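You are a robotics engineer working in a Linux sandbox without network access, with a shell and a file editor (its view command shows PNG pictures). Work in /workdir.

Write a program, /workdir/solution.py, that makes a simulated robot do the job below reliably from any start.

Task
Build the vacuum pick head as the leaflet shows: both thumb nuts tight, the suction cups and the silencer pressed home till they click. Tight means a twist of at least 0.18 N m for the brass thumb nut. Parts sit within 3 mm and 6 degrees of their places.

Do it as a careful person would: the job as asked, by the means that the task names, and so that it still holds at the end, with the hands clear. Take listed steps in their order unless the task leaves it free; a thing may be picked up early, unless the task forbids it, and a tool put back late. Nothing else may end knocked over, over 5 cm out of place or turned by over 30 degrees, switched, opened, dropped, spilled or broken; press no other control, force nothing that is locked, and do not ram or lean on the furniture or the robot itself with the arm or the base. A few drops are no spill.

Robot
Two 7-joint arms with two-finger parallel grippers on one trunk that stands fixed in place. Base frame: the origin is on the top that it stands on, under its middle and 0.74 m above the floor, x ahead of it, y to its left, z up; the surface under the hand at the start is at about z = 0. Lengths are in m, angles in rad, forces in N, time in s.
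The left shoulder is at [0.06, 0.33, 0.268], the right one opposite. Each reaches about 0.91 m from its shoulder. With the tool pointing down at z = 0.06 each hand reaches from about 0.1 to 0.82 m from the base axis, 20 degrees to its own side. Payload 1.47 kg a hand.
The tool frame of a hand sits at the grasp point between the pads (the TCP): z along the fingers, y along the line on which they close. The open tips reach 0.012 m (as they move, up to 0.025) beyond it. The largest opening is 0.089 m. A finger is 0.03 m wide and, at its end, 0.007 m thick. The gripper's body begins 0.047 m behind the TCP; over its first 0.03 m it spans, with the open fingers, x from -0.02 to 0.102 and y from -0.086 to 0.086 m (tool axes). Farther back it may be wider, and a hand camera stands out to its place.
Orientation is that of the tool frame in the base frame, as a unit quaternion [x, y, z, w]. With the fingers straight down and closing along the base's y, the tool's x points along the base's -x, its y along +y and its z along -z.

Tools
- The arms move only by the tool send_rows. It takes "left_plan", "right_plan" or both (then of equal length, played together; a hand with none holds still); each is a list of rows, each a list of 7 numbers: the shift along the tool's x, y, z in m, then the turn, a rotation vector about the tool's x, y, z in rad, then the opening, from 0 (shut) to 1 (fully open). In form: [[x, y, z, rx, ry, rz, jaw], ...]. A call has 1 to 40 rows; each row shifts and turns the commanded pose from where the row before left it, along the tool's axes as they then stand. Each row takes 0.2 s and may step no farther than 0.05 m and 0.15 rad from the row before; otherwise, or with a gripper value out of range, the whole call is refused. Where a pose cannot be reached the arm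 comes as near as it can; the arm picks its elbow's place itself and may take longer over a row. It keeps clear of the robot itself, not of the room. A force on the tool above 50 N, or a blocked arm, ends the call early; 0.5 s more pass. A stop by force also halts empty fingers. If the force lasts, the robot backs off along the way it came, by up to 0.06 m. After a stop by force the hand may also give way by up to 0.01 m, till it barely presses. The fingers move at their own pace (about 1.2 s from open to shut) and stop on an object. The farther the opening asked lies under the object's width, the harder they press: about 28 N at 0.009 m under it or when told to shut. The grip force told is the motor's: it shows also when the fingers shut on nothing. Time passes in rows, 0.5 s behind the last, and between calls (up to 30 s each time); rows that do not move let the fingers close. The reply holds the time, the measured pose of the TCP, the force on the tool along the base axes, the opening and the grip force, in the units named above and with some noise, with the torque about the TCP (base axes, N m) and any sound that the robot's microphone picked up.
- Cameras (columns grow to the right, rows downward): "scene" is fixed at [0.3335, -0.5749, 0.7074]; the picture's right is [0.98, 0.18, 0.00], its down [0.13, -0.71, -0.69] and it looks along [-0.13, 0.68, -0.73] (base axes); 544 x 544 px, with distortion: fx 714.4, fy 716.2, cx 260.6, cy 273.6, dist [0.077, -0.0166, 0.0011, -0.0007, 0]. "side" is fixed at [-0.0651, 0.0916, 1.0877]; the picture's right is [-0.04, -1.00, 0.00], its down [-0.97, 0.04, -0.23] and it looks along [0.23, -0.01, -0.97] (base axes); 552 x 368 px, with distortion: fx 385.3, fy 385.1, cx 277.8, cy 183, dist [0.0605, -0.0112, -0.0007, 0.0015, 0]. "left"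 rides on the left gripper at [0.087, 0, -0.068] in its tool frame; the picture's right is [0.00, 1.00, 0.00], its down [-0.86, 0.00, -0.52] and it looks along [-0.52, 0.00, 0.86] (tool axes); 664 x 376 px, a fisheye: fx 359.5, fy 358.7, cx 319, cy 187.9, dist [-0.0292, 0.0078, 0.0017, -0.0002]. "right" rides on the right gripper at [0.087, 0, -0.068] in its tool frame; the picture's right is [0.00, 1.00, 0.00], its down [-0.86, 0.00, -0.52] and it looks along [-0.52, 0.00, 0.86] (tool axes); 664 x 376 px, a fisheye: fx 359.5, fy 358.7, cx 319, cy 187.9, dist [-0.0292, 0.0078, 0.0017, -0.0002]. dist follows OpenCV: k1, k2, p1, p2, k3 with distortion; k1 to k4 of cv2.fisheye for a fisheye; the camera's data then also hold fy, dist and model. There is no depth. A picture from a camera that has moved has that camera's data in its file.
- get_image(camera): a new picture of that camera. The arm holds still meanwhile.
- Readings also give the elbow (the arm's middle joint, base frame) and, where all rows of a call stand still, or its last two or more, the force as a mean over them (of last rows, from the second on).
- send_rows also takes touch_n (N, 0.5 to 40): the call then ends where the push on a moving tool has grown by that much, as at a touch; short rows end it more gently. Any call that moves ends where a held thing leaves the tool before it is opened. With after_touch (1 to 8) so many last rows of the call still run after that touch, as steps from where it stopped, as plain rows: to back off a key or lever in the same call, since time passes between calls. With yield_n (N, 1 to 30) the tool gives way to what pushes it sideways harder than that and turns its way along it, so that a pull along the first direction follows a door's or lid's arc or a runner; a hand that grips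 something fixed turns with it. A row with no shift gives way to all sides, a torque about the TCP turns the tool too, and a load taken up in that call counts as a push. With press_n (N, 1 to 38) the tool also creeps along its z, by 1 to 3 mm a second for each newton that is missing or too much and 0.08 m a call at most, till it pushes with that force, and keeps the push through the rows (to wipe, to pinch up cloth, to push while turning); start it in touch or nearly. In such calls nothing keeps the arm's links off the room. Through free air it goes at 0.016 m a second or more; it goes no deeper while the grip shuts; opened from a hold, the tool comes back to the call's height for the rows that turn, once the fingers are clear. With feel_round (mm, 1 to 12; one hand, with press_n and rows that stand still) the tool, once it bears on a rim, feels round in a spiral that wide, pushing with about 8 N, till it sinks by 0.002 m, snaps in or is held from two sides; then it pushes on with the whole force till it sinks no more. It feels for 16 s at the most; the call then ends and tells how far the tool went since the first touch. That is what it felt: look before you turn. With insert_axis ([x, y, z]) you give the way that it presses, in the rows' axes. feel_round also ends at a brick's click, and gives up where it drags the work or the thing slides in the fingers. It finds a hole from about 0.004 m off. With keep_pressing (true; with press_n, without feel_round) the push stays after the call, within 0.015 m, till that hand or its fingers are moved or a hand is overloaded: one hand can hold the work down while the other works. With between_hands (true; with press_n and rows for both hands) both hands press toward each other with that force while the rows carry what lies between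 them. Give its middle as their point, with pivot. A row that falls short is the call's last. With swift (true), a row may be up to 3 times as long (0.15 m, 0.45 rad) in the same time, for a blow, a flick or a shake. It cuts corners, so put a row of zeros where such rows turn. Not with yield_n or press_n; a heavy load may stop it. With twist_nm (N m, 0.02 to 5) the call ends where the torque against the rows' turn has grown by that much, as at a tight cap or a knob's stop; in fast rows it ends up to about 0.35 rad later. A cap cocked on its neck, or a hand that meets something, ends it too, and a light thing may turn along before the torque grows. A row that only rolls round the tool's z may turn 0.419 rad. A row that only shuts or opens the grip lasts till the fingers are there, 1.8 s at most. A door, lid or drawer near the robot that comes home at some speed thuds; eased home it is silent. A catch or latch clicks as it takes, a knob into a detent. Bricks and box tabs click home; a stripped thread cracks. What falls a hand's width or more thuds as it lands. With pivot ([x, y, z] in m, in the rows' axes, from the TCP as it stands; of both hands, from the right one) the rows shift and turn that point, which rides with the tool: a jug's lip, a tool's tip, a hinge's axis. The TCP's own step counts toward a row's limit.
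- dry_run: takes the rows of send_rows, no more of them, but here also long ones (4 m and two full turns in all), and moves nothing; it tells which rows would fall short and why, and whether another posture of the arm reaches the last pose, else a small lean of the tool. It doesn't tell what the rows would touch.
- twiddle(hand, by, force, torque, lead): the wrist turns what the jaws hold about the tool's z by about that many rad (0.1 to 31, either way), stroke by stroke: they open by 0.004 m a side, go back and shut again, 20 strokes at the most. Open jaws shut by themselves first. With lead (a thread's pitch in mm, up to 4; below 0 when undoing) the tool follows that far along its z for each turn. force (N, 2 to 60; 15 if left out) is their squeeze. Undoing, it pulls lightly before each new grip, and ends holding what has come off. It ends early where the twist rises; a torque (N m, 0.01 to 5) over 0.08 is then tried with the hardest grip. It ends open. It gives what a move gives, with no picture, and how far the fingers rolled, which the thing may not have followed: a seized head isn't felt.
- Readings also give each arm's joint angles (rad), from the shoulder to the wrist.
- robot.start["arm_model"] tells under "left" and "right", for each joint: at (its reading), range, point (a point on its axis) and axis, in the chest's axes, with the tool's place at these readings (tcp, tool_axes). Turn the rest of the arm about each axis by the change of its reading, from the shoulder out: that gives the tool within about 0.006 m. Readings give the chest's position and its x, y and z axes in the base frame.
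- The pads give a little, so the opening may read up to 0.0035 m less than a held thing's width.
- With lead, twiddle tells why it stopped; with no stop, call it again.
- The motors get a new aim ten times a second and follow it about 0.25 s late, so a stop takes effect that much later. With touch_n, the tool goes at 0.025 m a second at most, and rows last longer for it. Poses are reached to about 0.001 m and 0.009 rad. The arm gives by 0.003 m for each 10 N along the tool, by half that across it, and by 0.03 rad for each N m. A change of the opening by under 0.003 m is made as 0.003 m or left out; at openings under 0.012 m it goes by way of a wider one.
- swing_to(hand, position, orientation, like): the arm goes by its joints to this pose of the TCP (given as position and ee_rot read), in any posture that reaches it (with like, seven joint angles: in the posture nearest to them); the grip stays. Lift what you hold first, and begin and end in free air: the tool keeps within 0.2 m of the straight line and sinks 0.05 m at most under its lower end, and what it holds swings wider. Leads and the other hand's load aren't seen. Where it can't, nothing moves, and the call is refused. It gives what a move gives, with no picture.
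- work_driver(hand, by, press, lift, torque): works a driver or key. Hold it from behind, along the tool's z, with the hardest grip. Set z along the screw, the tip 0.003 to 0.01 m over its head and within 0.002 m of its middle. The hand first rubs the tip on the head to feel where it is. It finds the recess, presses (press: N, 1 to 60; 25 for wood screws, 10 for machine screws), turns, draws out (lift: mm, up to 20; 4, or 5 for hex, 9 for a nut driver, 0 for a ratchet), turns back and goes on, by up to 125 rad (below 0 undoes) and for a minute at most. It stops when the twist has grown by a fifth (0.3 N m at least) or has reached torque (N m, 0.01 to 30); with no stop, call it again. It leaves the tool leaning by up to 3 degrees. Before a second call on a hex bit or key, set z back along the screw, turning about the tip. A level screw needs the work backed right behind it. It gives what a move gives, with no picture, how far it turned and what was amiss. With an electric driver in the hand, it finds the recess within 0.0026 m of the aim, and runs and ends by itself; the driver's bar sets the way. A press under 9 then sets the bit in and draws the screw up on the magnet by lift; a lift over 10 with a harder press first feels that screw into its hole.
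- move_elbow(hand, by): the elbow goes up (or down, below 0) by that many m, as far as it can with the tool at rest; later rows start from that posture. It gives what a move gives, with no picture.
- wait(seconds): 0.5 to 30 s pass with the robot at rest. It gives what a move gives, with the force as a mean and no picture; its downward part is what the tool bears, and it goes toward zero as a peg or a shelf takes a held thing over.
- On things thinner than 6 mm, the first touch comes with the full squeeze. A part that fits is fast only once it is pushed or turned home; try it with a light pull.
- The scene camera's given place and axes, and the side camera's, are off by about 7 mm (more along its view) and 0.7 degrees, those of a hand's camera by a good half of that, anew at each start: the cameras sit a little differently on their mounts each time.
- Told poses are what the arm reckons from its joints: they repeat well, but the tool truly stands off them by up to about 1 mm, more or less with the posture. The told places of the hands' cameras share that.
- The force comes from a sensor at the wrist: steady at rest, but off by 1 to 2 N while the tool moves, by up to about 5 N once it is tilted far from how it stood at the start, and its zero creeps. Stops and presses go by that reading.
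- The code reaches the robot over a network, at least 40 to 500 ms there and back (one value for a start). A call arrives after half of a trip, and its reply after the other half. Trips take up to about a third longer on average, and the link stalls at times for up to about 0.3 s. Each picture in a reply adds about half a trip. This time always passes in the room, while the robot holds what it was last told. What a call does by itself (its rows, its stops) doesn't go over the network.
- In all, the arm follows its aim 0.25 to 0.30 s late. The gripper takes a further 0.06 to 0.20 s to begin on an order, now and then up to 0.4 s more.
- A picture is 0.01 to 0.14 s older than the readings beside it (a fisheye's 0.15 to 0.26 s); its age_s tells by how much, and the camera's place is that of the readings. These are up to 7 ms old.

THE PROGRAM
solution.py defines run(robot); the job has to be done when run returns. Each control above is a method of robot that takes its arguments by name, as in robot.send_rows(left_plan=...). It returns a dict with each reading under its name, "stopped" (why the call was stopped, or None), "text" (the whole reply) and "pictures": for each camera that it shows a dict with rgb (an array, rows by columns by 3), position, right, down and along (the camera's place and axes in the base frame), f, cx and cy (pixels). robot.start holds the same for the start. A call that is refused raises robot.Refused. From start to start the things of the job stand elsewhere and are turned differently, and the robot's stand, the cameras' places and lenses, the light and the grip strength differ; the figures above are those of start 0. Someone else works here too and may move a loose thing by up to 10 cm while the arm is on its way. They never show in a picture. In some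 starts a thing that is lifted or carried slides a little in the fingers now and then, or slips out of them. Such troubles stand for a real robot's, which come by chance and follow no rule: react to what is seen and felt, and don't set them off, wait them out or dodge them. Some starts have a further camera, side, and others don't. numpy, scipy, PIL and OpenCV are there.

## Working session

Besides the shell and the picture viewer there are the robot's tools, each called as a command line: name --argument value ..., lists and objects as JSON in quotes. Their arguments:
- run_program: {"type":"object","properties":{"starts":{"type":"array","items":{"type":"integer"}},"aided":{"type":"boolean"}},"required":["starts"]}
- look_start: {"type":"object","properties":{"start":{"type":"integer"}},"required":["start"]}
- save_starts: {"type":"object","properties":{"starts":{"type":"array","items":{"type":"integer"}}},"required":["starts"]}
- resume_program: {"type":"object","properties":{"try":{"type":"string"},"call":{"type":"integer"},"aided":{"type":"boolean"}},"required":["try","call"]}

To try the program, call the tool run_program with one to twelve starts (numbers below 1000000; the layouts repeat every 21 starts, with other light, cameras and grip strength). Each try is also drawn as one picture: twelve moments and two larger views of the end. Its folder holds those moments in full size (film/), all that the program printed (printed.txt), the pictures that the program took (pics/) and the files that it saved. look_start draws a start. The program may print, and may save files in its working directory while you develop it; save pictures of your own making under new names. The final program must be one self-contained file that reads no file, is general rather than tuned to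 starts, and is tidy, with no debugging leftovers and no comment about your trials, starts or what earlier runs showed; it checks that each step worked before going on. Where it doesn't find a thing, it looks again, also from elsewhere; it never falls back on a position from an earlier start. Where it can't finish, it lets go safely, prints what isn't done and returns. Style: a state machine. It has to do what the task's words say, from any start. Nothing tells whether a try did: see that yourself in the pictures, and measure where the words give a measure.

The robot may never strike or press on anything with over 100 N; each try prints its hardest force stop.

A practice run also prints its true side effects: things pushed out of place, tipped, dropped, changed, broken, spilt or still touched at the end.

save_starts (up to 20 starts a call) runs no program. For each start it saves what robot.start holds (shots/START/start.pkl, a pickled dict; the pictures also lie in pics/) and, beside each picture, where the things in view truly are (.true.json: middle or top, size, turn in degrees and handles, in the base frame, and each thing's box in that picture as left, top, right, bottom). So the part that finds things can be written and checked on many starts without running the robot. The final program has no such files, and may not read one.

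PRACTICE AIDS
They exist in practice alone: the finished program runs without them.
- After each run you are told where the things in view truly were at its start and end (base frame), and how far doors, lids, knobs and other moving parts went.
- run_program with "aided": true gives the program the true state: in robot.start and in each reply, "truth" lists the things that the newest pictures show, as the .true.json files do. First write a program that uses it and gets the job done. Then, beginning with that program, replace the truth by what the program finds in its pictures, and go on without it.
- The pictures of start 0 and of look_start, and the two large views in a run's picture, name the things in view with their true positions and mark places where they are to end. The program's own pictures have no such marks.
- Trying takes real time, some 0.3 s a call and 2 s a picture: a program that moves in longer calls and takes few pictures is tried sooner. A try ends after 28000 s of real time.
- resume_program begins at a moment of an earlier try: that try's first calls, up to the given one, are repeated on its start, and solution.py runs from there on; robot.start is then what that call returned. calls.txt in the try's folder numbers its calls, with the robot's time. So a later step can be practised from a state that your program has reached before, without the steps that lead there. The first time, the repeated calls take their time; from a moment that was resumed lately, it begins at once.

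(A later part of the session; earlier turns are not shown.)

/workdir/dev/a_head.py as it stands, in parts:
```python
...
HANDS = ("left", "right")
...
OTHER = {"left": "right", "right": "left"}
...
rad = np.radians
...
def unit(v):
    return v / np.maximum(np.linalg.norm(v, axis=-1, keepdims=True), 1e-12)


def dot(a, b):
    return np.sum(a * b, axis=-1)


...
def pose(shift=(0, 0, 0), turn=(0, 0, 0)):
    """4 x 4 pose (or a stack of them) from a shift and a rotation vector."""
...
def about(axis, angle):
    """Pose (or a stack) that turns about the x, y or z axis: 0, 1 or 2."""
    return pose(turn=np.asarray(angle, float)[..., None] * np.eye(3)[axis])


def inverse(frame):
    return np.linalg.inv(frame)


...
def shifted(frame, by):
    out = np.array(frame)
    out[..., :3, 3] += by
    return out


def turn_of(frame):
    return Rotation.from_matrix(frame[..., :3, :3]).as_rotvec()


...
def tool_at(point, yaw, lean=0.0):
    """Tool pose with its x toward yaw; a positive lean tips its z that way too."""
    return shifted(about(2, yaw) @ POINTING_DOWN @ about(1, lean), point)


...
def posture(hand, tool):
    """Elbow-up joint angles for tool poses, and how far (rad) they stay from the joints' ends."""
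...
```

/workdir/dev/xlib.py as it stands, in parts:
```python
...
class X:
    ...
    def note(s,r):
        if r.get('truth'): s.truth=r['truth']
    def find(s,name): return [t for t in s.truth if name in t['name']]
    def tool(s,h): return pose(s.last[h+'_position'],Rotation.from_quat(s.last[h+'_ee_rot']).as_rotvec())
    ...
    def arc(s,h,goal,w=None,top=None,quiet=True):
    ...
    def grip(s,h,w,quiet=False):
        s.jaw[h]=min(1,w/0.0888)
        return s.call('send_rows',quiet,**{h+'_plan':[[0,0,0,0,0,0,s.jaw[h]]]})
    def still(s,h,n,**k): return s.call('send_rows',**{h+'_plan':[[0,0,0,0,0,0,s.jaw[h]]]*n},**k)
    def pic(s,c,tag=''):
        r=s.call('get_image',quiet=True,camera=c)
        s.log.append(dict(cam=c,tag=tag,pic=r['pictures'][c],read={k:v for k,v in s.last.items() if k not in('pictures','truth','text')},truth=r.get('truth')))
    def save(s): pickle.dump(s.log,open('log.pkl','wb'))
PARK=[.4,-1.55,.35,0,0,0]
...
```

```bash
cd /workdir
cat > dev/e5.py <<'E'
import os,time
class Y(X):
    def __init__(s,r):
        super().__init__(r); s.cmd={h:X.tool(s,h) for h in HANDS}
    def rows(s,h,way,jaw=None,step=0.045,rs=0.14):
        m=s.tool; s.tool=lambda h:s.cmd[h]; out=X.rows(s,h,way,jaw,step,rs); del s.tool; return out
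    def go(s,h,way,w=None,step=0.045,rs=0.14,quiet=True,**k):
        a=s.cmd[h]; r=X.go(s,h,way,w,step,rs,quiet,**k); b=way[-1]
        if r is None: return r
        if r['stopped'] or 'press_n' in k:
            d=unit(b[:3,3]-a[:3,3]); b=shifted(a,d*dot(s.tool(h)[:3,3]-a[:3,3],d))
        s.cmd[h]=b; return r
    def by(s,h,d,**k): return s.go(h,[shifted(s.cmd[h],d)],**k)
    def swing(s,h,T):
        r=s.call('swing_to',True,hand=h,position=list(map(float,T[:3,3])),orientation=list(map(float,Rotation.from_matrix(T[:3,:3]).as_quat())),like=list(map(float,posture(h,T)[0])))
        if r: s.cmd[h]=T
        return r
    def err(s,h,tag=''):
        T=s.tool(h);C=s.cmd[h]; print(tag,'err',((T[:3,3]-C[:3,3])*1000).round(1),(turn_of(T@inverse(C))*1000).round(0),s.last['clock'])
    def call(s,name,quiet=False,**k):
        try: r=getattr(s.r,name)(**k)
        except s.r.Refused as e:
            print(name,'REFUSED',e); return None
        if 'left_position' in r: s.last=r
        s.note(r)
        ex={a:b for a,b in r.items() if not a.startswith(('left_','right_','chest','head','left joints','right joints')) and a not in('text','truth','pictures','stopped','clock')}
        if not quiet or r.get('stopped') or 'out of reach' in r['text'] or ex:
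            h=k.get('hand') or ('left' if 'left_plan' in k else 'right')
            st=r.get('stopped'); st='touch' if st and 'changed by as much' in st else st
            print(name,h[0],r.get('clock'),st,ex,*[r.get(h+'_'+a) for a in('position','force','wrist_torque','opening','grip_force')])
        return r
def tip(w): return .011+np.sqrt(.055**2-(w/2-.009)**2)-.04204
def pick(x,h,p,yaw,w,tipz,op=.02,lean=0,to=0):
    T=tool_at([*p,tipz+tip(w)],yaw,lean); U=T@pose([0,0,-.07]); x.arc(h,U,w+op,top=.13); x.swing(h,U); x.go(h,[T],step=.02); x.err(h,'pick'); x.grip(h,to); x.by(h,[0,0,.06],step=.03); return T
def show(x,n,near=None):
    print([(t['centre'],t['yaw'],t['tilt']) for t in x.find(n) if near is None or np.hypot(*(np.array(t['centre'][:2])-near))<.08])
def begin(robot,h):
    x=Y(robot)
    for g in HANDS: x.by(g,[0,0,max(0.001,.3-x.cmd[g][2,3])])
    x.arc(OTHER[h],PARK); return x
def A(robot):
    h='right';x=begin(robot,h)
    T=tool_at([.33,-.3,.12],rad(0)); x.arc(h,shifted(T,[0,0,.03])); x.swing(h,T); x.err(h,'swing')
    x.still(h,3,quiet=True);x.err(h,'still')
    for d in [.0003]*6+[-.0003]*6: x.by(h,[d,0,0]); x.err(h,f'dx{d}')
    for d in [.0003]*4+[-.0003]*4: x.by(h,[0,d,0]); x.err(h,f'dy{d}')
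    for d in ([0,0,.02],[0,0,-.02],[0,0,-.005],[0,0,-.005],[.02,0,0],[0,0,-.01],[-.02,0,0],[0,0,-.01],[0,.02,0],[0,0,-.01],[0,-.02,0],[0,0,-.01],[0,0,.05]): x.by(h,d); x.err(h,f'{d}')
    x.still(h,10,quiet=True);x.err(h,'still')
    for k in range(3):
        x.by(h,[.03*np.cos(2*k),.03*np.sin(2*k),.02]); x.swing(h,T); x.err(h,'swing'); x.by(h,[0,0,-.02],step=.004,touch_n=3); x.err(h,'slow down')
    for a in (.003,.003,.003,.003,-.003,-.003,-.003,-.003,.1,-.1): x.go(h,[x.cmd[h]@about(2,a)]); x.err(h,f'roll{a}')
def barb(k):
    a=-1.35946; return np.array([.38998,-.56141])+.025*k*np.array([np.cos(a),np.sin(a)])
def B(robot,feel=False):
    h='right';x=begin(robot,h); yaw=-1.35946+np.pi/2*0
    for cup,k,offs in (((.391,-.172),0,(.003,.002,.001)),((.309,.145),1,(.002,0))):
        T=pick(x,h,cup,rad(0),.015,.004); x.pic(h,'heldcup'); z0=T[2,3]+.02
        x.arc(h,tool_at([*barb(k),z0+.03],yaw),top=.1); x.swing(h,tool_at([*barb(k),z0+.02],yaw))
        for off in offs:
            x.go(h,[tool_at([*(barb(k)+[off,0]),z0+.004],yaw)],step=.01); x.err(h)
            x.by(h,[0,0,-.016],step=.002,touch_n=3); d=z0-x.tool(h)[2,3]; print('cup off',off,'depth',round(d,4))
            if feel:
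                x.still(h,5,press_n=20,feel_round=4); print(round(z0-x.tool(h)[2,3],4),x.last['text'][:400]); x.cmd[h]=x.tool(h); break
            if d>.002: break
        x.pic(h,'on')
        if not feel:
            for n in range(7):
                x.by(h,[0,0,-.002],quiet=False)
                if x.last[h+'_force'][2]>28: break
        x.pic(h,'pressed'); show(x,'cup',barb(k)); x.by(h,[0,0,.008],step=.002,touch_n=12,quiet=False); x.pic(h); show(x,'cup',barb(k))
        x.grip(h,.03); x.by(h,[0,0,.07]); x.pic(h); show(x,'cup',barb(k))
    x.save()
def C(robot):
    h='right';x=begin(robot,h); yaw=rad(30); lean=rad(-25)
    p=np.array([.061,.052,.028]); T=tool_at(p,yaw,lean); U=T@pose([0,0,-.09]); x.arc(h,U,.035,top=.2); x.swing(h,U); x.pic(h); x.go(h,[T],step=.02); x.grip(h,0); x.by(h,[.03,.01,.06]); x.pic(h,'heldsil')
    P=np.array([.24,-.1135]); z0=.028+.024; yaw=rad(45)
    x.arc(h,tool_at([*P,z0+.03],yaw,lean),top=.12); x.swing(h,tool_at([*P,z0+.02],yaw,lean))
    for off in (.003,.002,.001,0):
        x.go(h,[tool_at([*(P+[off,0]),z0+.004],yaw,lean)],step=.01); x.err(h)
        x.by(h,[0,0,-.018],step=.002,touch_n=3); d=z0-x.tool(h)[2,3]; print('sil off',off,'depth',round(d,4))
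        if d>.002: break
    x.pic(h,'on')
    for n in range(9):
        x.by(h,[0,0,-.002],quiet=False)
        if x.last[h+'_force'][2]>28: break
    x.pic(h,'pressed'); show(x,'silencer'); x.by(h,[0,0,.01],step=.002,touch_n=12,quiet=False); x.grip(h,.03); x.by(h,[0,0,.07]); x.pic(h); show(x,'silencer'); x.save()
def D(robot):
    h='left';x=begin(robot,h); yaw=rad(-121)
    T=pick(x,h,(.208,.075),yaw+np.pi,.022,.0065); x.pic(h,'heldfilter')
    P=np.array([.19,-.185-.0245]); z0=T[2,3]+.024; yaw=rad(90)
    x.arc(h,tool_at([*P,z0+.05],yaw),top=.12); x.swing(h,tool_at([*P,z0+.04],yaw)); x.pic(h)
    for off in ((.003,0),(.002,0),(0,.003),(0,.002),(.0012,0),(0,0)):
        x.go(h,[tool_at([*(P+off),z0+.004],yaw)],step=.01); x.err(h)
        x.by(h,[0,0,-.016],step=.002,touch_n=3); d=z0-x.tool(h)[2,3]; print('filter off',off,'depth',round(d,4))
    x.pic(h,'on'); x.grip(h,.032); x.by(h,[0,0,.07]); x.pic(h); show(x,'filter'); x.save()
def E(robot):
    h='right';x=begin(robot,h)
    pick(x,h,(.2401,-.19),rad(90),.048,.006)
    x.go(h,[tool_at([.32,-.19,.006+tip(.048)+.006],rad(90))]); x.by(h,[0,0,-.012],step=.002,touch_n=3); x.grip(h,.07); x.by(h,[0,0,.1]); x.pic(h); show(x,'manifold')
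    C=np.array(x.find('manifold')[0]['centre'][:2])+[0,-.0245]
    for p,yaw,tz,dz in (((.2256,-.5839),1.59507-np.pi,.013,-.001),((.38998,-.56141),-1.35946,.002,.002)):
        pick(x,h,p,yaw,.048,tz); z0=.048+tip(.048)+dz
        x.arc(h,tool_at([*C,z0+.03],rad(-90)),top=.12); x.swing(h,tool_at([*C,z0+.02],rad(-90))); x.by(h,[0,0,-.016],step=.01); x.err(h)
        x.by(h,[0,0,-.016 if tz>.01 else -.03],step=.002,touch_n=3); print('depth',round(z0-x.tool(h)[2,3],4)); x.grip(h,.066); x.by(h,[0,0,.08])
    pick(x,h,(.28875,-.04686),rad(60),.028,.003)
    z0=.048+tip(.028)+.003; S=C+[0,-.097]
    T=tool_at([*S,z0+.02],rad(150)); x.arc(h,shifted(T,[0,0,.01]),top=.12); x.swing(h,T); x.by(h,[0,0,-.016],step=.01); x.err(h)
    x.by(h,[0,0,-.012],step=.001,touch_n=3); print('depth',round(z0-x.tool(h)[2,3],4),x.last["right joints allow a turn about the tool's z of"])
    for k in range(10):
        j=x.jaw[h]; r=x.call('send_rows',right_plan=[[0,0,.00125*.4/6.283,0,0,.4,j]]*13,twist_nm=.15)
        if r['stopped']: break
        x.jaw[h]=j=.038/.0888
        x.call('send_rows',True,right_plan=[[0,0,0,0,0,0,j]]+[[0,0,0,0,0,-.4,j]]*13+[[0,0,0,0,0,0,0]]); x.jaw[h]=0
    x.pic(h); show(x,'nut',S); show(x,'manifold')
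    for k in range(3): x.call('send_rows',right_plan=[[0,0,0,0,0,.03,0]]*4+[[0,0,0,0,0,0,0]]*3)
    x.pic(h); show(x,'nut',S); show(x,'manifold'); x.grip(h,.04); x.cmd[h]=x.tool(h); x.by(h,[0,0,.07]); x.pic(h); x.save()
def run(robot):
    if np.hypot(*(np.array([t for t in robot.start['truth'] if 'filter' in t['name']][0]['centre'][:2])-[.208,.075]))<.01: print('D'); return D(robot)
    for k,f in enumerate([E,A,B,C,lambda r:B(r,True)]):
        try: os.mkdir(f'/workdir/tmp/ticket{k}')
        except FileExistsError: continue
        print('exp',k); return f(robot)
E
rmdir tmp/ticket* 2>/dev/null; cat dev/a_head.py dev/xlib.py dev/e5.py > solution.py; python -c "import solution"
```

```text
(no output)
```

run_program --starts '[10,31,52,73,94,14]' --aided true

```text
start 10: the program ran to its end; ended at 92 s after 57 calls; force stops 0; side effects: none; picture: runs/008_start10/film.png
truly, at the start (base frame, m): sintered filter middle [0.205, 0.29, 0.007], turned 122.0 degrees; hard gasket middle [0.225, -0.584, 0.016], turned 91.0 degrees; cup plate middle [0.389, -0.561, 0.01], turned -78.0 degrees; brass thumb nut middle [0.289, -0.047, 0.008], turned 111.0 degrees; brass thumb nut middle [0.284, 0.062, 0.008], turned -112.0 degrees; suction cup middle [0.151, -0.197, 0.012], turned 169.0 degrees; suction cup middle [0.219, 0.103, 0.012], turned 7.0 degrees; suction cup middle [0.391, -0.172, 0.012], turned -4.0 degrees; suction cup middle [0.05, 0.124, 0.012], turned 39.0 degrees; suction cup middle [0.309, 0.145, 0.012], turned -96.0 degrees; plug-in silencer middle [0.061, 0.052, 0.02], turned -180.0 degrees; vacuum manifold middle [0.24, -0.235, 0.024], turned 90.0 degrees; peg board middle [0.15, 0.075, 0.011], turned 90.0 degrees
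truly, at the end (base frame, m): sintered filter middle [0.205, 0.29, 0.007], turned 122.0 degrees; hard gasket middle [0.225, -0.584, 0.016], turned 91.0 degrees; cup plate middle [0.388, -0.56, 0.01], turned -78.0 degrees; brass thumb nut middle [0.289, -0.047, 0.008], turned 111.0 degrees; brass thumb nut middle [0.284, 0.062, 0.008], turned -112.0 degrees; suction cup middle [0.151, -0.197, 0.012], turned 169.0 degrees; suction cup middle [0.219, 0.103, 0.012], turned 7.0 degrees; suction cup middle [0.411, -0.573, 0.016], turned -149.0 degrees; suction cup middle [0.05, 0.124, 0.012], turned 39.0 degrees; suction cup middle [0.411, -0.597, 0.015], turned 41.0 degrees; plug-in silencer middle [0.061, 0.052, 0.02], turned -180.0 degrees; plate rest middle [0.18, -0.585, 0.007], turned 91.0 degrees; dispenser pump middle [0.115, 0.71, 0.064], turned 90.0 degrees; pump stand middle [0.115, 0.71, 0.04], turned 90.0 degrees; dispenser bottle middle [0.215, 0.735, 0.043], turned 95.0 degrees; vacuum manifold middle [0.24, -0.235, 0.024], turned 90.0 degrees
.2, 0.2] [0.04, 0.01, 0.0] 0.0304 0.4
get_image r None None {'taken': ''} None None None None None
[([0.387, -0.559, 0.01], -78.0, 0), ([0.404, -0.572, 0.015], -149.0, 90)]
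pick err [ 0.   0.1 -0. ] [-2.  2.  2.] 61.0
send_rows r 62.6 None {} [0.3089, 0.145, 0.0278] [0.2, -0.3, -0.2] [0.05, 0.03, 0.0] 0.014 28.2
get_image r None None {'taken': ''} None None None None None
 err [ 0.2 -0.3  0.4] [-0.  0. -2.] 73.2
send_rows r 74.9 touch {'stopped in row 4 (right hand)': "the force on the tool changed by as much as was asked; the commanded pose now lies on the row's line, as far along as the tool got"} [0.3975, -0.5859, 0.0487] [0.0, 0.5, 0.6] [-0.05, 0.01, 0.01] 0.014 28.1
cup off 0.002 depth -0.0008
 err [-0.1 -0.4 -0.5] [ 0. -0. -3.] 76.0
send_rows r 77.6 touch {'stopped in row 4 (right hand)': "the force on the tool changed by as much as was asked; the commanded pose now lies on the row's line, as far along as the tool got"} [0.3952, -0.586, 0.0487] [0.3, -0.1, 1.1] [0.02, 0.06, 0.01] 0.014 27.7
cup off 0 depth -0.0008
get_image r None None {'taken': ''} None None None None None
send_rows r 79.1 None {} [0.3954, -0.5861, 0.0486] [-0.9, 0.5, 4.5] [0.1, 0.03, 0.02] 0.014 27.6
send_rows r 80.2 None {} [0.3959, -0.5862, 0.0483] [-2.2, 1.8, 8.8] [0.16, 0.04, 0.04] 0.014 27.9
send_rows r 81.2 None {} [0.3965, -0.5864, 0.0482] [-3.2, 2.5, 12.4] [0.18, -0.01, 0.06] 0.014 28.0
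send_rows r 82.3 None {} [0.3968, -0.5869, 0.048] [-3.8, 2.4, 15.5] [0.23, -0.04, 0.06] 0.014 27.8
send_rows r 83.4 None {} [0.3972, -0.5873, 0.048] [-4.2, 2.6, 17.8] [0.25, -0.07, 0.07] 0.014 28.1
send_rows r 84.5 None {} [0.3976, -0.5877, 0.0479] [-4.5, 2.7, 21.4] [0.29, -0.06, 0.08] 0.014 27.6
send_rows r 85.5 None {} [0.3983, -0.5884, 0.0477] [-5.7, 3.0, 25.5] [0.39, -0.09, 0.1] 0.014 27.7
get_image r None None {'taken': ''} None None None None None
[([0.388, -0.56, 0.01], -78.0, 0), ([0.408, -0.575, 0.015], -148.0, 89), ([0.398, -0.589, 0.033], -177.0, 1)]
send_rows r 87.7 None {} [0.3972, -0.5891, 0.0479] [0.4, -2.5, 7.2] [0.04, -0.01, -0.01] 0.014 27.4
get_image r None None {'taken': ''} None None None None None
[([0.388, -0.56, 0.01], -78.0, 0), ([0.408, -0.575, 0.015], -148.0, 87), ([0.397, -0.589, 0.033], -177.0, 1)]
send_rows r 90.3 None {} [0.3974, -0.5885, 0.0487] [0.2, -0.3, 1.7] [0.09, -0.01, 0.01] 0.0296 0.0
get_image r None None {'taken': ''} None None None None None
[([0.388, -0.56, 0.01], -78.0, 0), ([0.411, -0.573, 0.016], -149.0, 88), ([0.411, -0.597, 0.015], 41.0, 90)]

start 31: the program ran to its end; ended at 46 s after 31 calls; force stops 0; side effects: none; picture: runs/008_start31/film.png
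truly, at the start (base frame, m): sintered filter middle [0.204, 0.29, 0.007], turned 122.0 degrees; hard gasket middle [0.225, -0.583, 0.016], turned 91.0 degrees; cup plate middle [0.389, -0.561, 0.01], turned -78.0 degrees; brass thumb nut middle [0.289, -0.047, 0.008], turned 111.0 degrees; brass thumb nut middle [0.284, 0.062, 0.008], turned -112.0 degrees; suction cup middle [0.151, -0.197, 0.012], turned 169.0 degrees; suction cup middle [0.219, 0.103, 0.012], turned 7.0 degrees; suction cup middle [0.391, -0.172, 0.012], turned -4.0 degrees; suction cup middle [0.05, 0.124, 0.012], turned 39.0 degrees; suction cup middle [0.309, 0.145, 0.012], turned -96.0 degrees; plug-in silencer middle [0.061, 0.052, 0.02], turned -180.0 degrees; vacuum manifold middle [0.24, -0.234, 0.024], turned 90.0 degrees; peg board middle [0.15, 0.075, 0.011], turned 90.0 degrees
truly, at the end (base frame, m): sintered filter middle [0.204, 0.29, 0.007], turned 122.0 degrees; hard gasket middle [0.225, -0.583, 0.016], turned 91.0 degrees; cup plate middle [0.389, -0.561, 0.01], turned -78.0 degrees; brass thumb nut middle [0.289, -0.047, 0.008], turned 111.0 degrees; brass thumb nut middle [0.284, 0.062, 0.008], turned -112.0 degrees; suction cup middle [0.151, -0.197, 0.012], turned 169.0 degrees; suction cup middle [0.219, 0.103, 0.012], turned 7.0 degrees; suction cup middle [0.391, -0.172, 0.012], turned -4.0 degrees; suction cup middle [0.05, 0.124, 0.012], turned 39.0 degrees; suction cup middle [0.309, 0.145, 0.012], turned -96.0 degrees; plug-in silencer middle [0.24, -0.113, 0.036], turned -156.0 degrees; vacuum manifold middle [0.24, -0.234, 0.024], turned 90.0 degrees; peg board middle [0.15, 0.075, 0.011], turned 90.0 degrees; dispenser pump middle [0.115, 0.71, 0.064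], turned 90.0 degrees; pump stand middle [0.115, 0.71, 0.04], turned 90.0 degrees; dispenser bottle middle [0.215, 0.735, 0.043], turned 95.0 degrees
image r None None {'taken': ''} None None None None None
send_rows r 21.1 None {} [0.0612, 0.0523, 0.0294] [0.3, 0.3, 4.1] [-0.09, 0.03, 0.02] 0.0156 27.5
get_image r None None {'taken': ''} None None None None None
 err [-0.1  0.   0.3] [-2. -1.  1.] 27.5
send_rows r 28.9 touch {'stopped in row 3 (right hand)': "the force on the tool changed by as much as was asked; the commanded pose now lies on the row's line, as far along as the tool got"} [0.2432, -0.1133, 0.0534] [0.1, 0.4, 0.5] [-0.08, 0.02, 0.02] 0.0156 27.6
sil off 0.003 depth -0.0014
 err [-0.3  0.2 -0.3] [-2. -1.  1.] 29.8
send_rows r 31.2 touch {'stopped in row 3 (right hand)': "the force on the tool changed by as much as was asked; the commanded pose now lies on the row's line, as far along as the tool got"} [0.2419, -0.1137, 0.0534] [-0.6, 0.3, 0.8] [-0.06, -0.01, 0.04] 0.0156 28.2
sil off 0.002 depth -0.0014
 err [-0.4 -0.1 -0.5] [-0. -0.  1.] 32.1
send_rows r 33.5 touch {'stopped in row 3 (right hand)': "the force on the tool changed by as much as was asked; the commanded pose now lies on the row's line, as far along as the tool got"} [0.2409, -0.1136, 0.0532] [0.2, 1.0, 0.3] [-0.12, 0.01, 0.03] 0.0156 28.0
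sil off 0.001 depth -0.0012
 err [ 0.  -0.8  0.2] [-0. -0.  1.] 34.5
send_rows r 35.9 touch {'stopped in row 4 (right hand)': "the force on the tool changed by as much as was asked; the commanded pose now lies on the row's line, as far along as the tool got"} [0.24, -0.1134, 0.0532] [0.2, 0.9, 0.2] [-0.13, 0.0, 0.04] 0.0156 27.5
sil off 0 depth -0.0012
get_image r None None {'taken': ''} None None None None None
send_rows r 37.2 None {} [0.24, -0.1134, 0.0531] [-1.2, -0.7, 6.5] [-0.15, 0.03, 0.04] 0.0156 27.7
send_rows r 38.1 None {} [0.24, -0.1134, 0.0531] [-2.5, -2.5, 12.9] [-0.18, 0.1, 0.03] 0.0156 28.0
send_rows r 39.0 None {} [0.24, -0.1134, 0.0531] [-4.0, -4.4, 19.4] [-0.2, 0.12, 0.03] 0.0156 28.0
send_rows r 40.0 None {} [0.2401, -0.1133, 0.0531] [-5.4, -6.1, 25.8] [-0.24, 0.14, 0.04] 0.0156 28.0
send_rows r 40.9 None {} [0.2401, -0.1133, 0.053] [-6.9, -7.6, 32.0] [-0.3, 0.17, 0.05] 0.0156 28.6
get_image r None None {'taken': ''} None None None None None
[([0.239, -0.114, 0.043], -165.0, 1)]
send_rows r 43.1 None {} [0.24, -0.1134, 0.0532] [0.1, 0.9, 0.2] [-0.15, 0.02, 0.04] 0.0156 27.6
send_rows r 44.5 None {} [0.2399, -0.1135, 0.0531] [0.1, 0.8, -0.2] [-0.13, 0.03, 0.04] 0.0305 0.1
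get_image r None None {'taken': ''} None None None None None
[([0.24, -0.113, 0.036], -156.0, 0)]

start 52: the program ran to its end; ended at 81 s after 39 calls; force stops 0; side effects: none; picture: runs/008_start52/film.png
truly, at the start (base frame, m): sintered filter middle [0.205, 0.29, 0.007], turned 122.0 degrees; hard gasket middle [0.225, -0.584, 0.016], turned 91.0 degrees; cup plate middle [0.389, -0.561, 0.01], turned -78.0 degrees; brass thumb nut middle [0.289, -0.047, 0.008], turned 111.0 degrees; brass thumb nut middle [0.284, 0.062, 0.008], turned -112.0 degrees; suction cup middle [0.151, -0.197, 0.012], turned 169.0 degrees; suction cup middle [0.219, 0.103, 0.012], turned 7.0 degrees; suction cup middle [0.391, -0.172, 0.012], turned -4.0 degrees; suction cup middle [0.05, 0.124, 0.012], turned 39.0 degrees; suction cup middle [0.309, 0.145, 0.012], turned -96.0 degrees; plug-in silencer middle [0.061, 0.052, 0.02], turned -180.0 degrees; vacuum manifold middle [0.24, -0.235, 0.024], turned 90.0 degrees; peg board middle [0.15, 0.075, 0.011], turned 90.0 degrees
truly, at the end (base frame, m): sintered filter middle [0.205, 0.29, 0.007], turned 122.0 degrees; hard gasket middle [0.225, -0.584, 0.016], turned 91.0 degrees; cup plate middle [0.388, -0.563, 0.01], turned -79.0 degrees; brass thumb nut middle [0.289, -0.047, 0.008], turned 111.0 degrees; brass thumb nut middle [0.284, 0.062, 0.008], turned -112.0 degrees; suction cup middle [0.151, -0.197, 0.012], turned 169.0 degrees; suction cup middle [0.219, 0.103, 0.012], turned 7.0 degrees; suction cup middle [0.388, -0.563, 0.025], turned -85.0 degrees; suction cup middle [0.05, 0.124, 0.012], turned 39.0 degrees; suction cup middle [0.393, -0.588, 0.025], turned -176.0 degrees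; plug-in silencer middle [0.061, 0.052, 0.02], turned -180.0 degrees; plate rest middle [0.18, -0.585, 0.007], turned 91.0 degrees; dispenser bottle middle [0.215, 0.735, 0.043], turned 95.0 degrees; vacuum manifold middle [0.24, -0.235, 0.024], turned 90.0 degrees
one None {'taken': ''} None None None None None
[([0.389, -0.558, 0.017], -78.0, 0), ([0.389, -0.558, 0.031], -83.0, 0)]
send_rows r 44.2 None {} [0.3899, -0.5581, 0.0471] [0.2, -0.1, -0.3] [0.02, 0.02, 0.0] 0.0304 0.0
get_image r None None {'taken': ''} None None None None None
[([0.389, -0.558, 0.01], -78.0, 0), ([0.389, -0.558, 0.025], -84.0, 0)]
pick err [0.3 0.1 0.1] [ 0. -4. -2.] 53.8
send_rows r 55.5 None {} [0.309, 0.1448, 0.0276] [0.2, 0.0, -0.2] [-0.01, 0.02, 0.0] 0.0145 28.2
get_image r None None {'taken': ''} None None None None None
 err [ 0.2  0.5 -0.4] [-1. -2.  1.] 65.0
send_rows r 66.5 touch {'stopped in row 5 (right hand)': "the force on the tool changed by as much as was asked; the commanded pose now lies on the row's line, as far along as the tool got"} [0.3972, -0.5854, 0.047] [0.1, -0.1, 0.6] [0.03, 0.04, -0.01] 0.0145 28.1
cup off 0.002 depth 0.0009
send_rows r 76.2 stopped in row 5 (right hand): it sank and bears again, or is held from two sides; the commanded pose is now the measured one {'the right tool went since the first touch': [-0.0047, -0.0004, -0.0079], 'heard': 'snap', 'stopped in row 5 (right hand)': 'it sank and bears again, or is held from two sides; the commanded pose is now the measured one'} [0.3925, -0.5861, 0.0391] [-0.7, 0.2, 1.7] [0.01, 0.03, 0.0] 0.0147 27.8
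0.0088 clock: 76.2
left_position: [0.0684, 0.7295, 0.3495]
left_ee_rot: [0.716, 0.698, 0.001, 0.0]
left_force: [-0.3, 0.1, -0.4]
left_mean force: [-0.18, 0.22, -0.25]
left_wrist_torque: [-0.01, -0.04, -0.01]
left_opening: 0.0888
left_grip_force: 0.1
left_joint angles: [-0.485, -0.447, -0.84, 1.955, -0.326, 1.497, 0.298]
left_elbow: [-0.042, 0.3199, 0.5471]
right_position: [0.3925, -0.5861, 0.0391]
right_
get_image r None None {'taken': ''} None None None None None
get_image r None None {'taken': ''} None None None None None
[([0.388, -0.561, 0.01], -79.0, 0), ([0.388, -0.561, 0.025], -84.0, 0), ([0.393, -0.586, 0.025], -175.0, 0)]
send_rows r 78.1 None {} [0.3932, -0.5861, 0.046] [0.1, 0.3, -2.4] [-0.11, 0.0, 0.0] 0.0147 28.1
get_image r None None {'taken': ''} None None None None None
[([0.388, -0.562, 0.017], -79.0, 0), ([0.388, -0.561, 0.031], -84.0, 0), ([0.393, -0.586, 0.031], -175.0, 0)]
send_rows r 79.5 None {} [0.3932, -0.586, 0.0469] [-0.3, -0.2, -0.2] [0.02, -0.05, 0.0] 0.0304 0.1
get_image r None None {'taken': ''} None None None None None
[([0.388, -0.563, 0.01], -79.0, 0), ([0.388, -0.563, 0.025], -85.0, 0), ([0.393, -0.588, 0.025], -176.0, 0)]

start 73: the program ran to its end; ended at 68 s after 59 calls; force stops 0; side effects: none; picture: runs/008_start73/film.png
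truly, at the start (base frame, m): sintered filter middle [0.204, 0.29, 0.007], turned 122.0 degrees; hard gasket middle [0.225, -0.583, 0.016], turned 91.0 degrees; cup plate middle [0.389, -0.561, 0.01], turned -78.0 degrees; brass thumb nut middle [0.289, -0.047, 0.008], turned 111.0 degrees; brass thumb nut middle [0.284, 0.062, 0.008], turned -112.0 degrees; suction cup middle [0.151, -0.197, 0.012], turned 169.0 degrees; suction cup middle [0.219, 0.103, 0.012], turned 7.0 degrees; suction cup middle [0.391, -0.172, 0.012], turned -4.0 degrees; suction cup middle [0.05, 0.124, 0.012], turned 39.0 degrees; suction cup middle [0.309, 0.145, 0.012], turned -96.0 degrees; plug-in silencer middle [0.061, 0.052, 0.02], turned -180.0 degrees; vacuum manifold middle [0.24, -0.234, 0.024], turned 90.0 degrees; peg board middle [0.15, 0.075, 0.011], turned 90.0 degrees
truly, at the end (base frame, m): sintered filter middle [0.204, 0.29, 0.007], turned 122.0 degrees; hard gasket middle [0.225, -0.583, 0.016], turned 91.0 degrees; cup plate middle [0.389, -0.561, 0.01], turned -78.0 degrees; brass thumb nut middle [0.289, -0.047, 0.008], turned 111.0 degrees; brass thumb nut middle [0.284, 0.062, 0.008], turned -112.0 degrees; suction cup middle [0.151, -0.197, 0.012], turned 169.0 degrees; suction cup middle [0.219, 0.103, 0.012], turned 7.0 degrees; suction cup middle [0.391, -0.172, 0.012], turned -4.0 degrees; suction cup middle [0.05, 0.124, 0.012], turned 39.0 degrees; suction cup middle [0.309, 0.145, 0.012], turned -96.0 degrees; plug-in silencer middle [0.061, 0.052, 0.02], turned -180.0 degrees; vacuum manifold middle [0.24, -0.234, 0.024], turned 90.0 degrees; dispenser pump middle [0.115, 0.71, 0.064], turned 90.0 degrees; pump stand middle [0.115, 0.71, 0.04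], turned 90.0 degrees; plate rest middle [0.18, -0.585, 0.007], turned 91.0 degrees; dispenser bottle middle [0.215, 0.735, 0.043], turned 95.0 degrees
 -4.] 17.0
dx0.0003 err [-0.5 -0.2  0.4] [-4. -0. -4.] 17.8
dx0.0003 err [-0.2  0.4  0.3] [-4. -0. -4.] 18.7
dx0.0003 err [0.5 0.2 0.2] [-4. -0. -4.] 19.5
dx0.0003 err [0.1 0.3 0.2] [-4. -0. -4.] 20.4
dx0.0003 err [-0.2  0.3  0.2] [-4. -0. -4.] 21.2
dx0.0003 err [-0.5  0.3  0.2] [-4. -0. -4.] 22.1
dx-0.0003 err [-0.2  0.3  0.2] [-4. -0. -4.] 22.9
dx-0.0003 err [0.1 0.3 0.2] [-4. -0. -4.] 23.8
dx-0.0003 err [0.4 0.3 0.2] [-4. -0. -4.] 24.6
dx-0.0003 err [0.7 0.3 0.2] [-4. -0. -4.] 25.5
dx-0.0003 err [-0.   0.7 -0.1] [-4. -0. -2.] 26.4
dx-0.0003 err [ 0.  -0.4  0.3] [-4. -0. -4.] 27.3
dy0.0003 err [0.4 0.1 0.2] [-4. -0. -4.] 28.1
dy0.0003 err [ 0.4 -0.2  0.2] [-4. -0. -4.] 29.0
dy0.0003 err [ 0.4 -0.5  0.2] [-4. -0. -4.] 29.8
dy0.0003 err [ 0.4 -0.8  0.2] [-4. -0. -4.] 30.7
dy-0.0003 err [ 0.4 -0.5  0.2] [-4. -0. -4.] 31.5
dy-0.0003 err [ 0.4 -0.2  0.2] [-4. -0. -4.] 32.4
dy-0.0003 err [0.4 0.1 0.2] [-4. -0. -4.] 33.2
dy-0.0003 err [ 0.  -0.3  0.2] [-4. -0. -2.] 34.1
[0, 0, 0.02] err [ 0.1 -0.4  0.1] [-4. -2. -2.] 34.9
[0, 0, -0.02] err [-0.1  0.1 -0.3] [-4.  2. -4.] 35.8
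[0, 0, -0.005] err [ 0.1  0.1 -0.1] [-4.  2. -4.] 36.7
[0, 0, -0.005] err [-0.2  0.5 -0.1] [-4. -0. -4.] 37.5
[0.02, 0, 0] err [1.  0.1 0.1] [-4. -0. -4.] 38.4
[0, 0, -0.01] err [-0.5 -0.1  0.1] [-4. -0. -4.] 39.2
[-0.02, 0, 0] err [-0.1 -0.3 -0.4] [-4. -2. -2.] 40.1
[0, 0, -0.01] err [ 0.  -0.1 -0.5] [-4.  2. -2.] 40.9
[0, 0.02, 0] err [-0.4  0.2 -0.2] [-6. -0. -4.] 41.8
[0, 0, -0.01] err [ 0.1 -0.   0.1] [-4. -0. -4.] 42.6
[0, -0.02, 0] err [0.1 0.  0.1] [-2. -0. -2.] 43.5
[0, 0, -0.01] err [-0.1  0.1 -0.1] [-4.  2. -4.] 44.3
[0, 0, 0.05] err [-0.2 -0.2  0.5] [-4. -4. -4.] 45.4
still err [-0.2 -0.1  0.3] [-4. -0. -4.] 48.0
swing err [0.  0.3 0.4] [-4. -2. -2.] 49.9
slow down err [0.3 0.  0.4] [-4. -0. -4.] 51.7
swing err [ 0.5 -0.2  0.2] [-2. -0. -4.] 53.5
slow down err [0.3 0.1 0.3] [-4. -0. -4.] 55.3
swing err [ 0.3 -0.1  0.3] [-6.  2. -2.] 57.1
slow down err [ 0.1  0.1 -0.3] [-4. -0. -4.] 59.0
roll0.003 err [ 0.2  0.1 -0.1] [-4.  0. -1.] 59.8
roll0.003 err [ 0.2  0.1 -0.1] [-4.  0.  2.] 60.7
roll0.003 err [ 0.2  0.1 -0.1] [-4.  0. -3.] 61.5
roll0.003 err [ 0.2  0.1 -0.1] [-4.  0.  0.] 62.4
roll-0.003 err [ 0.2  0.1 -0.1] [-4.  0. -3.] 63.2
roll-0.003 err [ 0.2  0.1 -0.1] [-4.  0. -6.] 64.1
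roll-0.003 err [ 0.2  0.1 -0.2] [-4.  0.  1.] 65.0
roll-0.003 err [ 0.2  0.1 -0.2] [-4. -0. -4.] 65.8
roll0.1 err [ 0.2  0.1 -0.2] [-4.  0. -2.] 66.7
roll-0.1 err [ 0.2  0.2 -0.3] [-4.  0.  0.] 67.5

start 94: the program ran to its end; ended at 104 s after 55 calls; force stops 0; side effects: none; picture: runs/008_start94/film.png
truly, at the start (base frame, m): sintered filter middle [0.205, 0.29, 0.007], turned 122.0 degrees; hard gasket middle [0.225, -0.584, 0.016], turned 91.0 degrees; cup plate middle [0.389, -0.561, 0.01], turned -78.0 degrees; brass thumb nut middle [0.289, -0.047, 0.008], turned 111.0 degrees; brass thumb nut middle [0.284, 0.062, 0.008], turned -112.0 degrees; suction cup middle [0.151, -0.197, 0.012], turned 169.0 degrees; suction cup middle [0.219, 0.103, 0.012], turned 7.0 degrees; suction cup middle [0.391, -0.172, 0.012], turned -4.0 degrees; suction cup middle [0.05, 0.124, 0.012], turned 39.0 degrees; suction cup middle [0.309, 0.145, 0.012], turned -96.0 degrees; plug-in silencer middle [0.061, 0.052, 0.02], turned -180.0 degrees; vacuum manifold middle [0.24, -0.235, 0.024], turned 90.0 degrees; peg board middle [0.15, 0.075, 0.011], turned 90.0 degrees
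truly, at the end (base frame, m): sintered filter middle [0.205, 0.29, 0.007], turned 122.0 degrees; hard gasket middle [0.32, -0.258, 0.026], turned 90.0 degrees; cup plate middle [0.32, -0.257, 0.045], turned -90.0 degrees; brass thumb nut middle [0.319, -0.355, 0.051], turned 58.0 degrees; brass thumb nut middle [0.284, 0.062, 0.008], turned -112.0 degrees; suction cup middle [0.151, -0.197, 0.012], turned 169.0 degrees; suction cup middle [0.219, 0.103, 0.012], turned 7.0 degrees; suction cup middle [0.391, -0.172, 0.012], turned -4.0 degrees; suction cup middle [0.309, 0.145, 0.012], turned -96.0 degrees; plug-in silencer middle [0.061, 0.052, 0.02], turned -180.0 degrees; vacuum manifold middle [0.32, -0.234, 0.024], turned 90.0 degrees; plate rest middle [0.18, -0.585, 0.007], turned 91.0 degrees; dispenser bottle middle [0.215, 0.735, 0.043], turned 95.0 degrees
pick err [-0.1  0.  -0.5] [-1.  1.  1.] 33.9
send_rows r 35.9 None {} [0.2254, -0.5839, 0.0346] [-0.3, -0.2, 0.4] [0.03, -0.04, 0.0] 0.0481 26.7
 err [-0.4 -0.2  0.1] [-1.  1. -3.] 42.6
depth 0.0115
send_rows r 46.1 None {} [0.3203, -0.2588, 0.0574] [-0.2, 0.3, 0.1] [-0.05, -0.03, 0.01] 0.0659 0.2
pick err [ 0.2 -0.7 -0.3] [-3.  3.  4.] 53.1
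send_rows r 55.1 None {} [0.3897, -0.5622, 0.0237] [-0.8, 0.2, 0.2] [-0.3, -0.06, -0.04] 0.0481 27.5
 err [-0.2  0.2 -0.1] [0. 3. 3.] 61.1
send_rows r 63.8 touch {'stopped in row 11 (right hand)': "the force on the tool changed by as much as was asked; the commanded pose now lies on the row's line, as far along as the tool got"} [0.3201, -0.2588, 0.0592] [-0.1, -0.1, -2.4] [0.01, -0.01, 0.01] 0.0481 27.3
depth 0.0127
send_rows r 65.0 None {} [0.3202, -0.2588, 0.0592] [-0.3, -0.1, -0.1] [0.02, -0.05, 0.0] 0.0655 0.1
pick err [-0.5 -0.1 -0.3] [-6. -1. -2.] 73.4
send_rows r 74.9 None {} [0.2884, -0.047, 0.0268] [-0.5, -0.4, 0.2] [0.02, -0.04, 0.0] 0.0279 27.5
 err [ 0.1 -0.3 -0.1] [-1.  2. -0.] 82.0
send_rows r 84.0 touch {'stopped in row 7 (right hand)': "the force on the tool changed by as much as was asked; the commanded pose now lies on the row's line, as far along as the tool got"} [0.32, -0.3555, 0.0739] [-0.8, -0.1, -0.2] [0.03, -0.07, -0.01] 0.0279 27.6
depth 0.0008 [6.283, -1.047]
send_rows r 87.2 None {} [0.3198, -0.3553, 0.0724] [-0.3, -0.4, -0.7] [0.06, -0.05, 0.0] 0.0279 28.2
send_rows r 94.8 stopped in row 10 (right hand): the torque grew by the amount asked; the commanded pose is now the measured one {'stopped in row 10 (right hand)': 'the torque grew by the amount asked; the commanded pose is now the measured one'} [0.3196, -0.3556, 0.0723] [-0.6, 0.2, 0.4] [-0.01, -0.02, -0.23] 0.0275 27.8
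get_image r None None {'taken': ''} None None None None None
[([0.319, -0.355, 0.051], 76.0, 0)]
[([0.32, -0.234, 0.024], 90.0, 0)]
send_rows r 96.9 None {} [0.3195, -0.3556, 0.0723] [-0.5, -0.3, 0.4] [0.04, -0.07, 0.15] 0.0273 28.2
send_rows r 99.0 None {} [0.3195, -0.3556, 0.0723] [-0.2, -0.4, 0.5] [0.06, -0.01, 0.14] 0.0273 28.0
send_rows r 101.0 None {} [0.3194, -0.3556, 0.0723] [-0.4, -0.4, 0.1] [0.04, -0.06, 0.15] 0.0275 27.9
get_image r None None {'taken': ''} None None None None None
[([0.319, -0.355, 0.051], 58.0, 0)]
[([0.32, -0.234, 0.024], 90.0, 0)]
send_rows r 102.4 None {} [0.3194, -0.3556, 0.0722] [-0.2, -0.5, 0.2] [0.07, -0.05, 0.0] 0.0397 0.1
get_image r None None {'taken': ''} None None None None None

start 14: the program ran to its end; ended at 41 s after 28 calls; force stops 0; side effects: none; picture: runs/008_start14/film.png
truly, at the start (base frame, m): sintered filter middle [0.208, 0.075, 0.007], turned -121.0 degrees; hard gasket middle [0.285, -0.48, 0.016], turned 98.0 degrees; cup plate middle [0.196, -0.492, 0.024], turned 98.0 degrees; brass thumb nut middle [0.032, -0.136, 0.008], turned 113.0 degrees; brass thumb nut middle [0.26, -0.045, 0.008], turned 4.0 degrees; suction cup middle [0.165, -0.021, 0.012], turned 132.0 degrees; suction cup middle [0.282, -0.215, 0.012], turned -89.0 degrees; suction cup middle [0.016, 0.104, 0.012], turned 21.0 degrees; suction cup middle [0.14, 0.137, 0.012], turned -147.0 degrees; suction cup middle [0.3, 0.008, 0.012], turned 55.0 degrees; plug-in silencer middle [0.171, 0.214, 0.02], turned -117.0 degrees; plate rest middle [0.241, -0.486, 0.007], turned 98.0 degrees; vacuum manifold middle [0.19, -0.185, 0.024], turned 90.0 degrees
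truly, at the end (base frame, m): sintered filter middle [0.191, -0.21, 0.021], turned -90.0 degrees; hard gasket middle [0.285, -0.48, 0.016], turned 98.0 degrees; cup plate middle [0.196, -0.492, 0.024], turned 98.0 degrees; brass thumb nut middle [0.032, -0.136, 0.008], turned 113.0 degrees; brass thumb nut middle [0.26, -0.045, 0.008], turned 4.0 degrees; suction cup middle [0.165, -0.021, 0.012], turned 132.0 degrees; suction cup middle [0.282, -0.215, 0.012], turned -89.0 degrees; suction cup middle [0.016, 0.104, 0.012], turned 21.0 degrees; suction cup middle [0.14, 0.137, 0.012], turned -147.0 degrees; suction cup middle [0.3, 0.008, 0.012], turned 55.0 degrees; plug-in silencer middle [0.171, 0.214, 0.02], turned -117.0 degrees; vacuum manifold middle [0.19, -0.185, 0.024], turned 90.0 degrees; plate rest middle [0.241, -0.486, 0.007], turned 98.0 degrees; peg board middle [0.1, 0.125, 0.011], turned 90.0 degrees; pick head leaflet middle [-0.169, -0.303, 0.133], turned 86.0 degrees
 [0.2079, 0.0754, 0.0303] [-0.2, 0.6, 0.3] [-0.09, -0.02, 0.0] 0.0216 28.1
get_image r None None {'taken': ''} None None None None None
get_image r None None {'taken': ''} None None None None None
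send_rows l 22.6 stopped in row 1 (left hand): the held thing left the tool; the commanded pose is now the measured one {'stopped in row 1 (left hand)': 'the held thing left the tool; the commanded pose is now the measured one'} [0.1906, -0.2092, 0.0923] [-0.1, 0.1, -0.1] [-0.01, -0.01, 0.0] 0.0 22.4
 err [0.4 0.3 0. ] [-1.  1. -3.] 22.6
filter off (0.003, 0) depth -0.0216
 err [ 0.2  0.6 -0.5] [-1.  1. -3.] 25.9
send_rows l 27.6 touch {'stopped in row 6 (left hand)': "the force on the tool changed by as much as was asked; the commanded pose now lies on the row's line, as far along as the tool got"} [0.192, -0.2093, 0.0515] [0.2, 0.1, 0.5] [0.02, 0.04, 0.0] 0.0 22.9
filter off (0.002, 0) depth 0.0029
 err [-0.2  0.9 -0.2] [-4.  1. -3.] 28.5
send_rows l 30.1 touch {'stopped in row 5 (left hand)': "the force on the tool changed by as much as was asked; the commanded pose now lies on the row's line, as far along as the tool got"} [0.19, -0.2059, 0.0514] [0.5, -0.4, 0.6] [0.03, 0.06, 0.0] 0.0 22.6
filter off (0, 0.003) depth 0.003
 err [0.7 0.6 0.2] [-4.  1. -3.] 31.0
send_rows l 32.9 touch {'stopped in row 6 (left hand)': "the force on the tool changed by as much as was asked; the commanded pose now lies on the row's line, as far along as the tool got"} [0.1905, -0.2076, 0.0515] [0.2, -0.2, 0.9] [0.03, 0.04, 0.0] 0.0 22.7
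filter off (0, 0.002) depth 0.0029
 err [ 0.1  0.3 -0.2] [-1.  1. -3.] 33.7
send_rows l 35.5 touch {'stopped in row 6 (left hand)': "the force on the tool changed by as much as was asked; the commanded pose now lies on the row's line, as far along as the tool got"} [0.1913, -0.2091, 0.0513] [-0.7, 0.3, 0.3] [-0.03, -0.09, 0.0] 0.0 22.2
filter off (0.0012, 0) depth 0.0031
 err [ 0.   0.3 -0.6] [-1.  1. -3.] 36.3
send_rows l 38.0 touch {'stopped in row 6 (left hand)': "the force on the tool changed by as much as was asked; the commanded pose now lies on the row's line, as far along as the tool got"} [0.1903, -0.2092, 0.0512] [0.1, 0.2, 0.2] [-0.02, 0.02, 0.0] 0.0 22.7
filter off (0, 0) depth 0.0032
get_image r None None {'taken': ''} None None None None None
send_rows l 39.6 None {} [0.1903, -0.2091, 0.0511] [-0.1, 0.2, 0.4] [-0.03, -0.01, 0.0] 0.032 0.1
get_image r None None {'taken': ''} None None None None None
[([0.191, -0.21, 0.021], -90.0, 0)]
```

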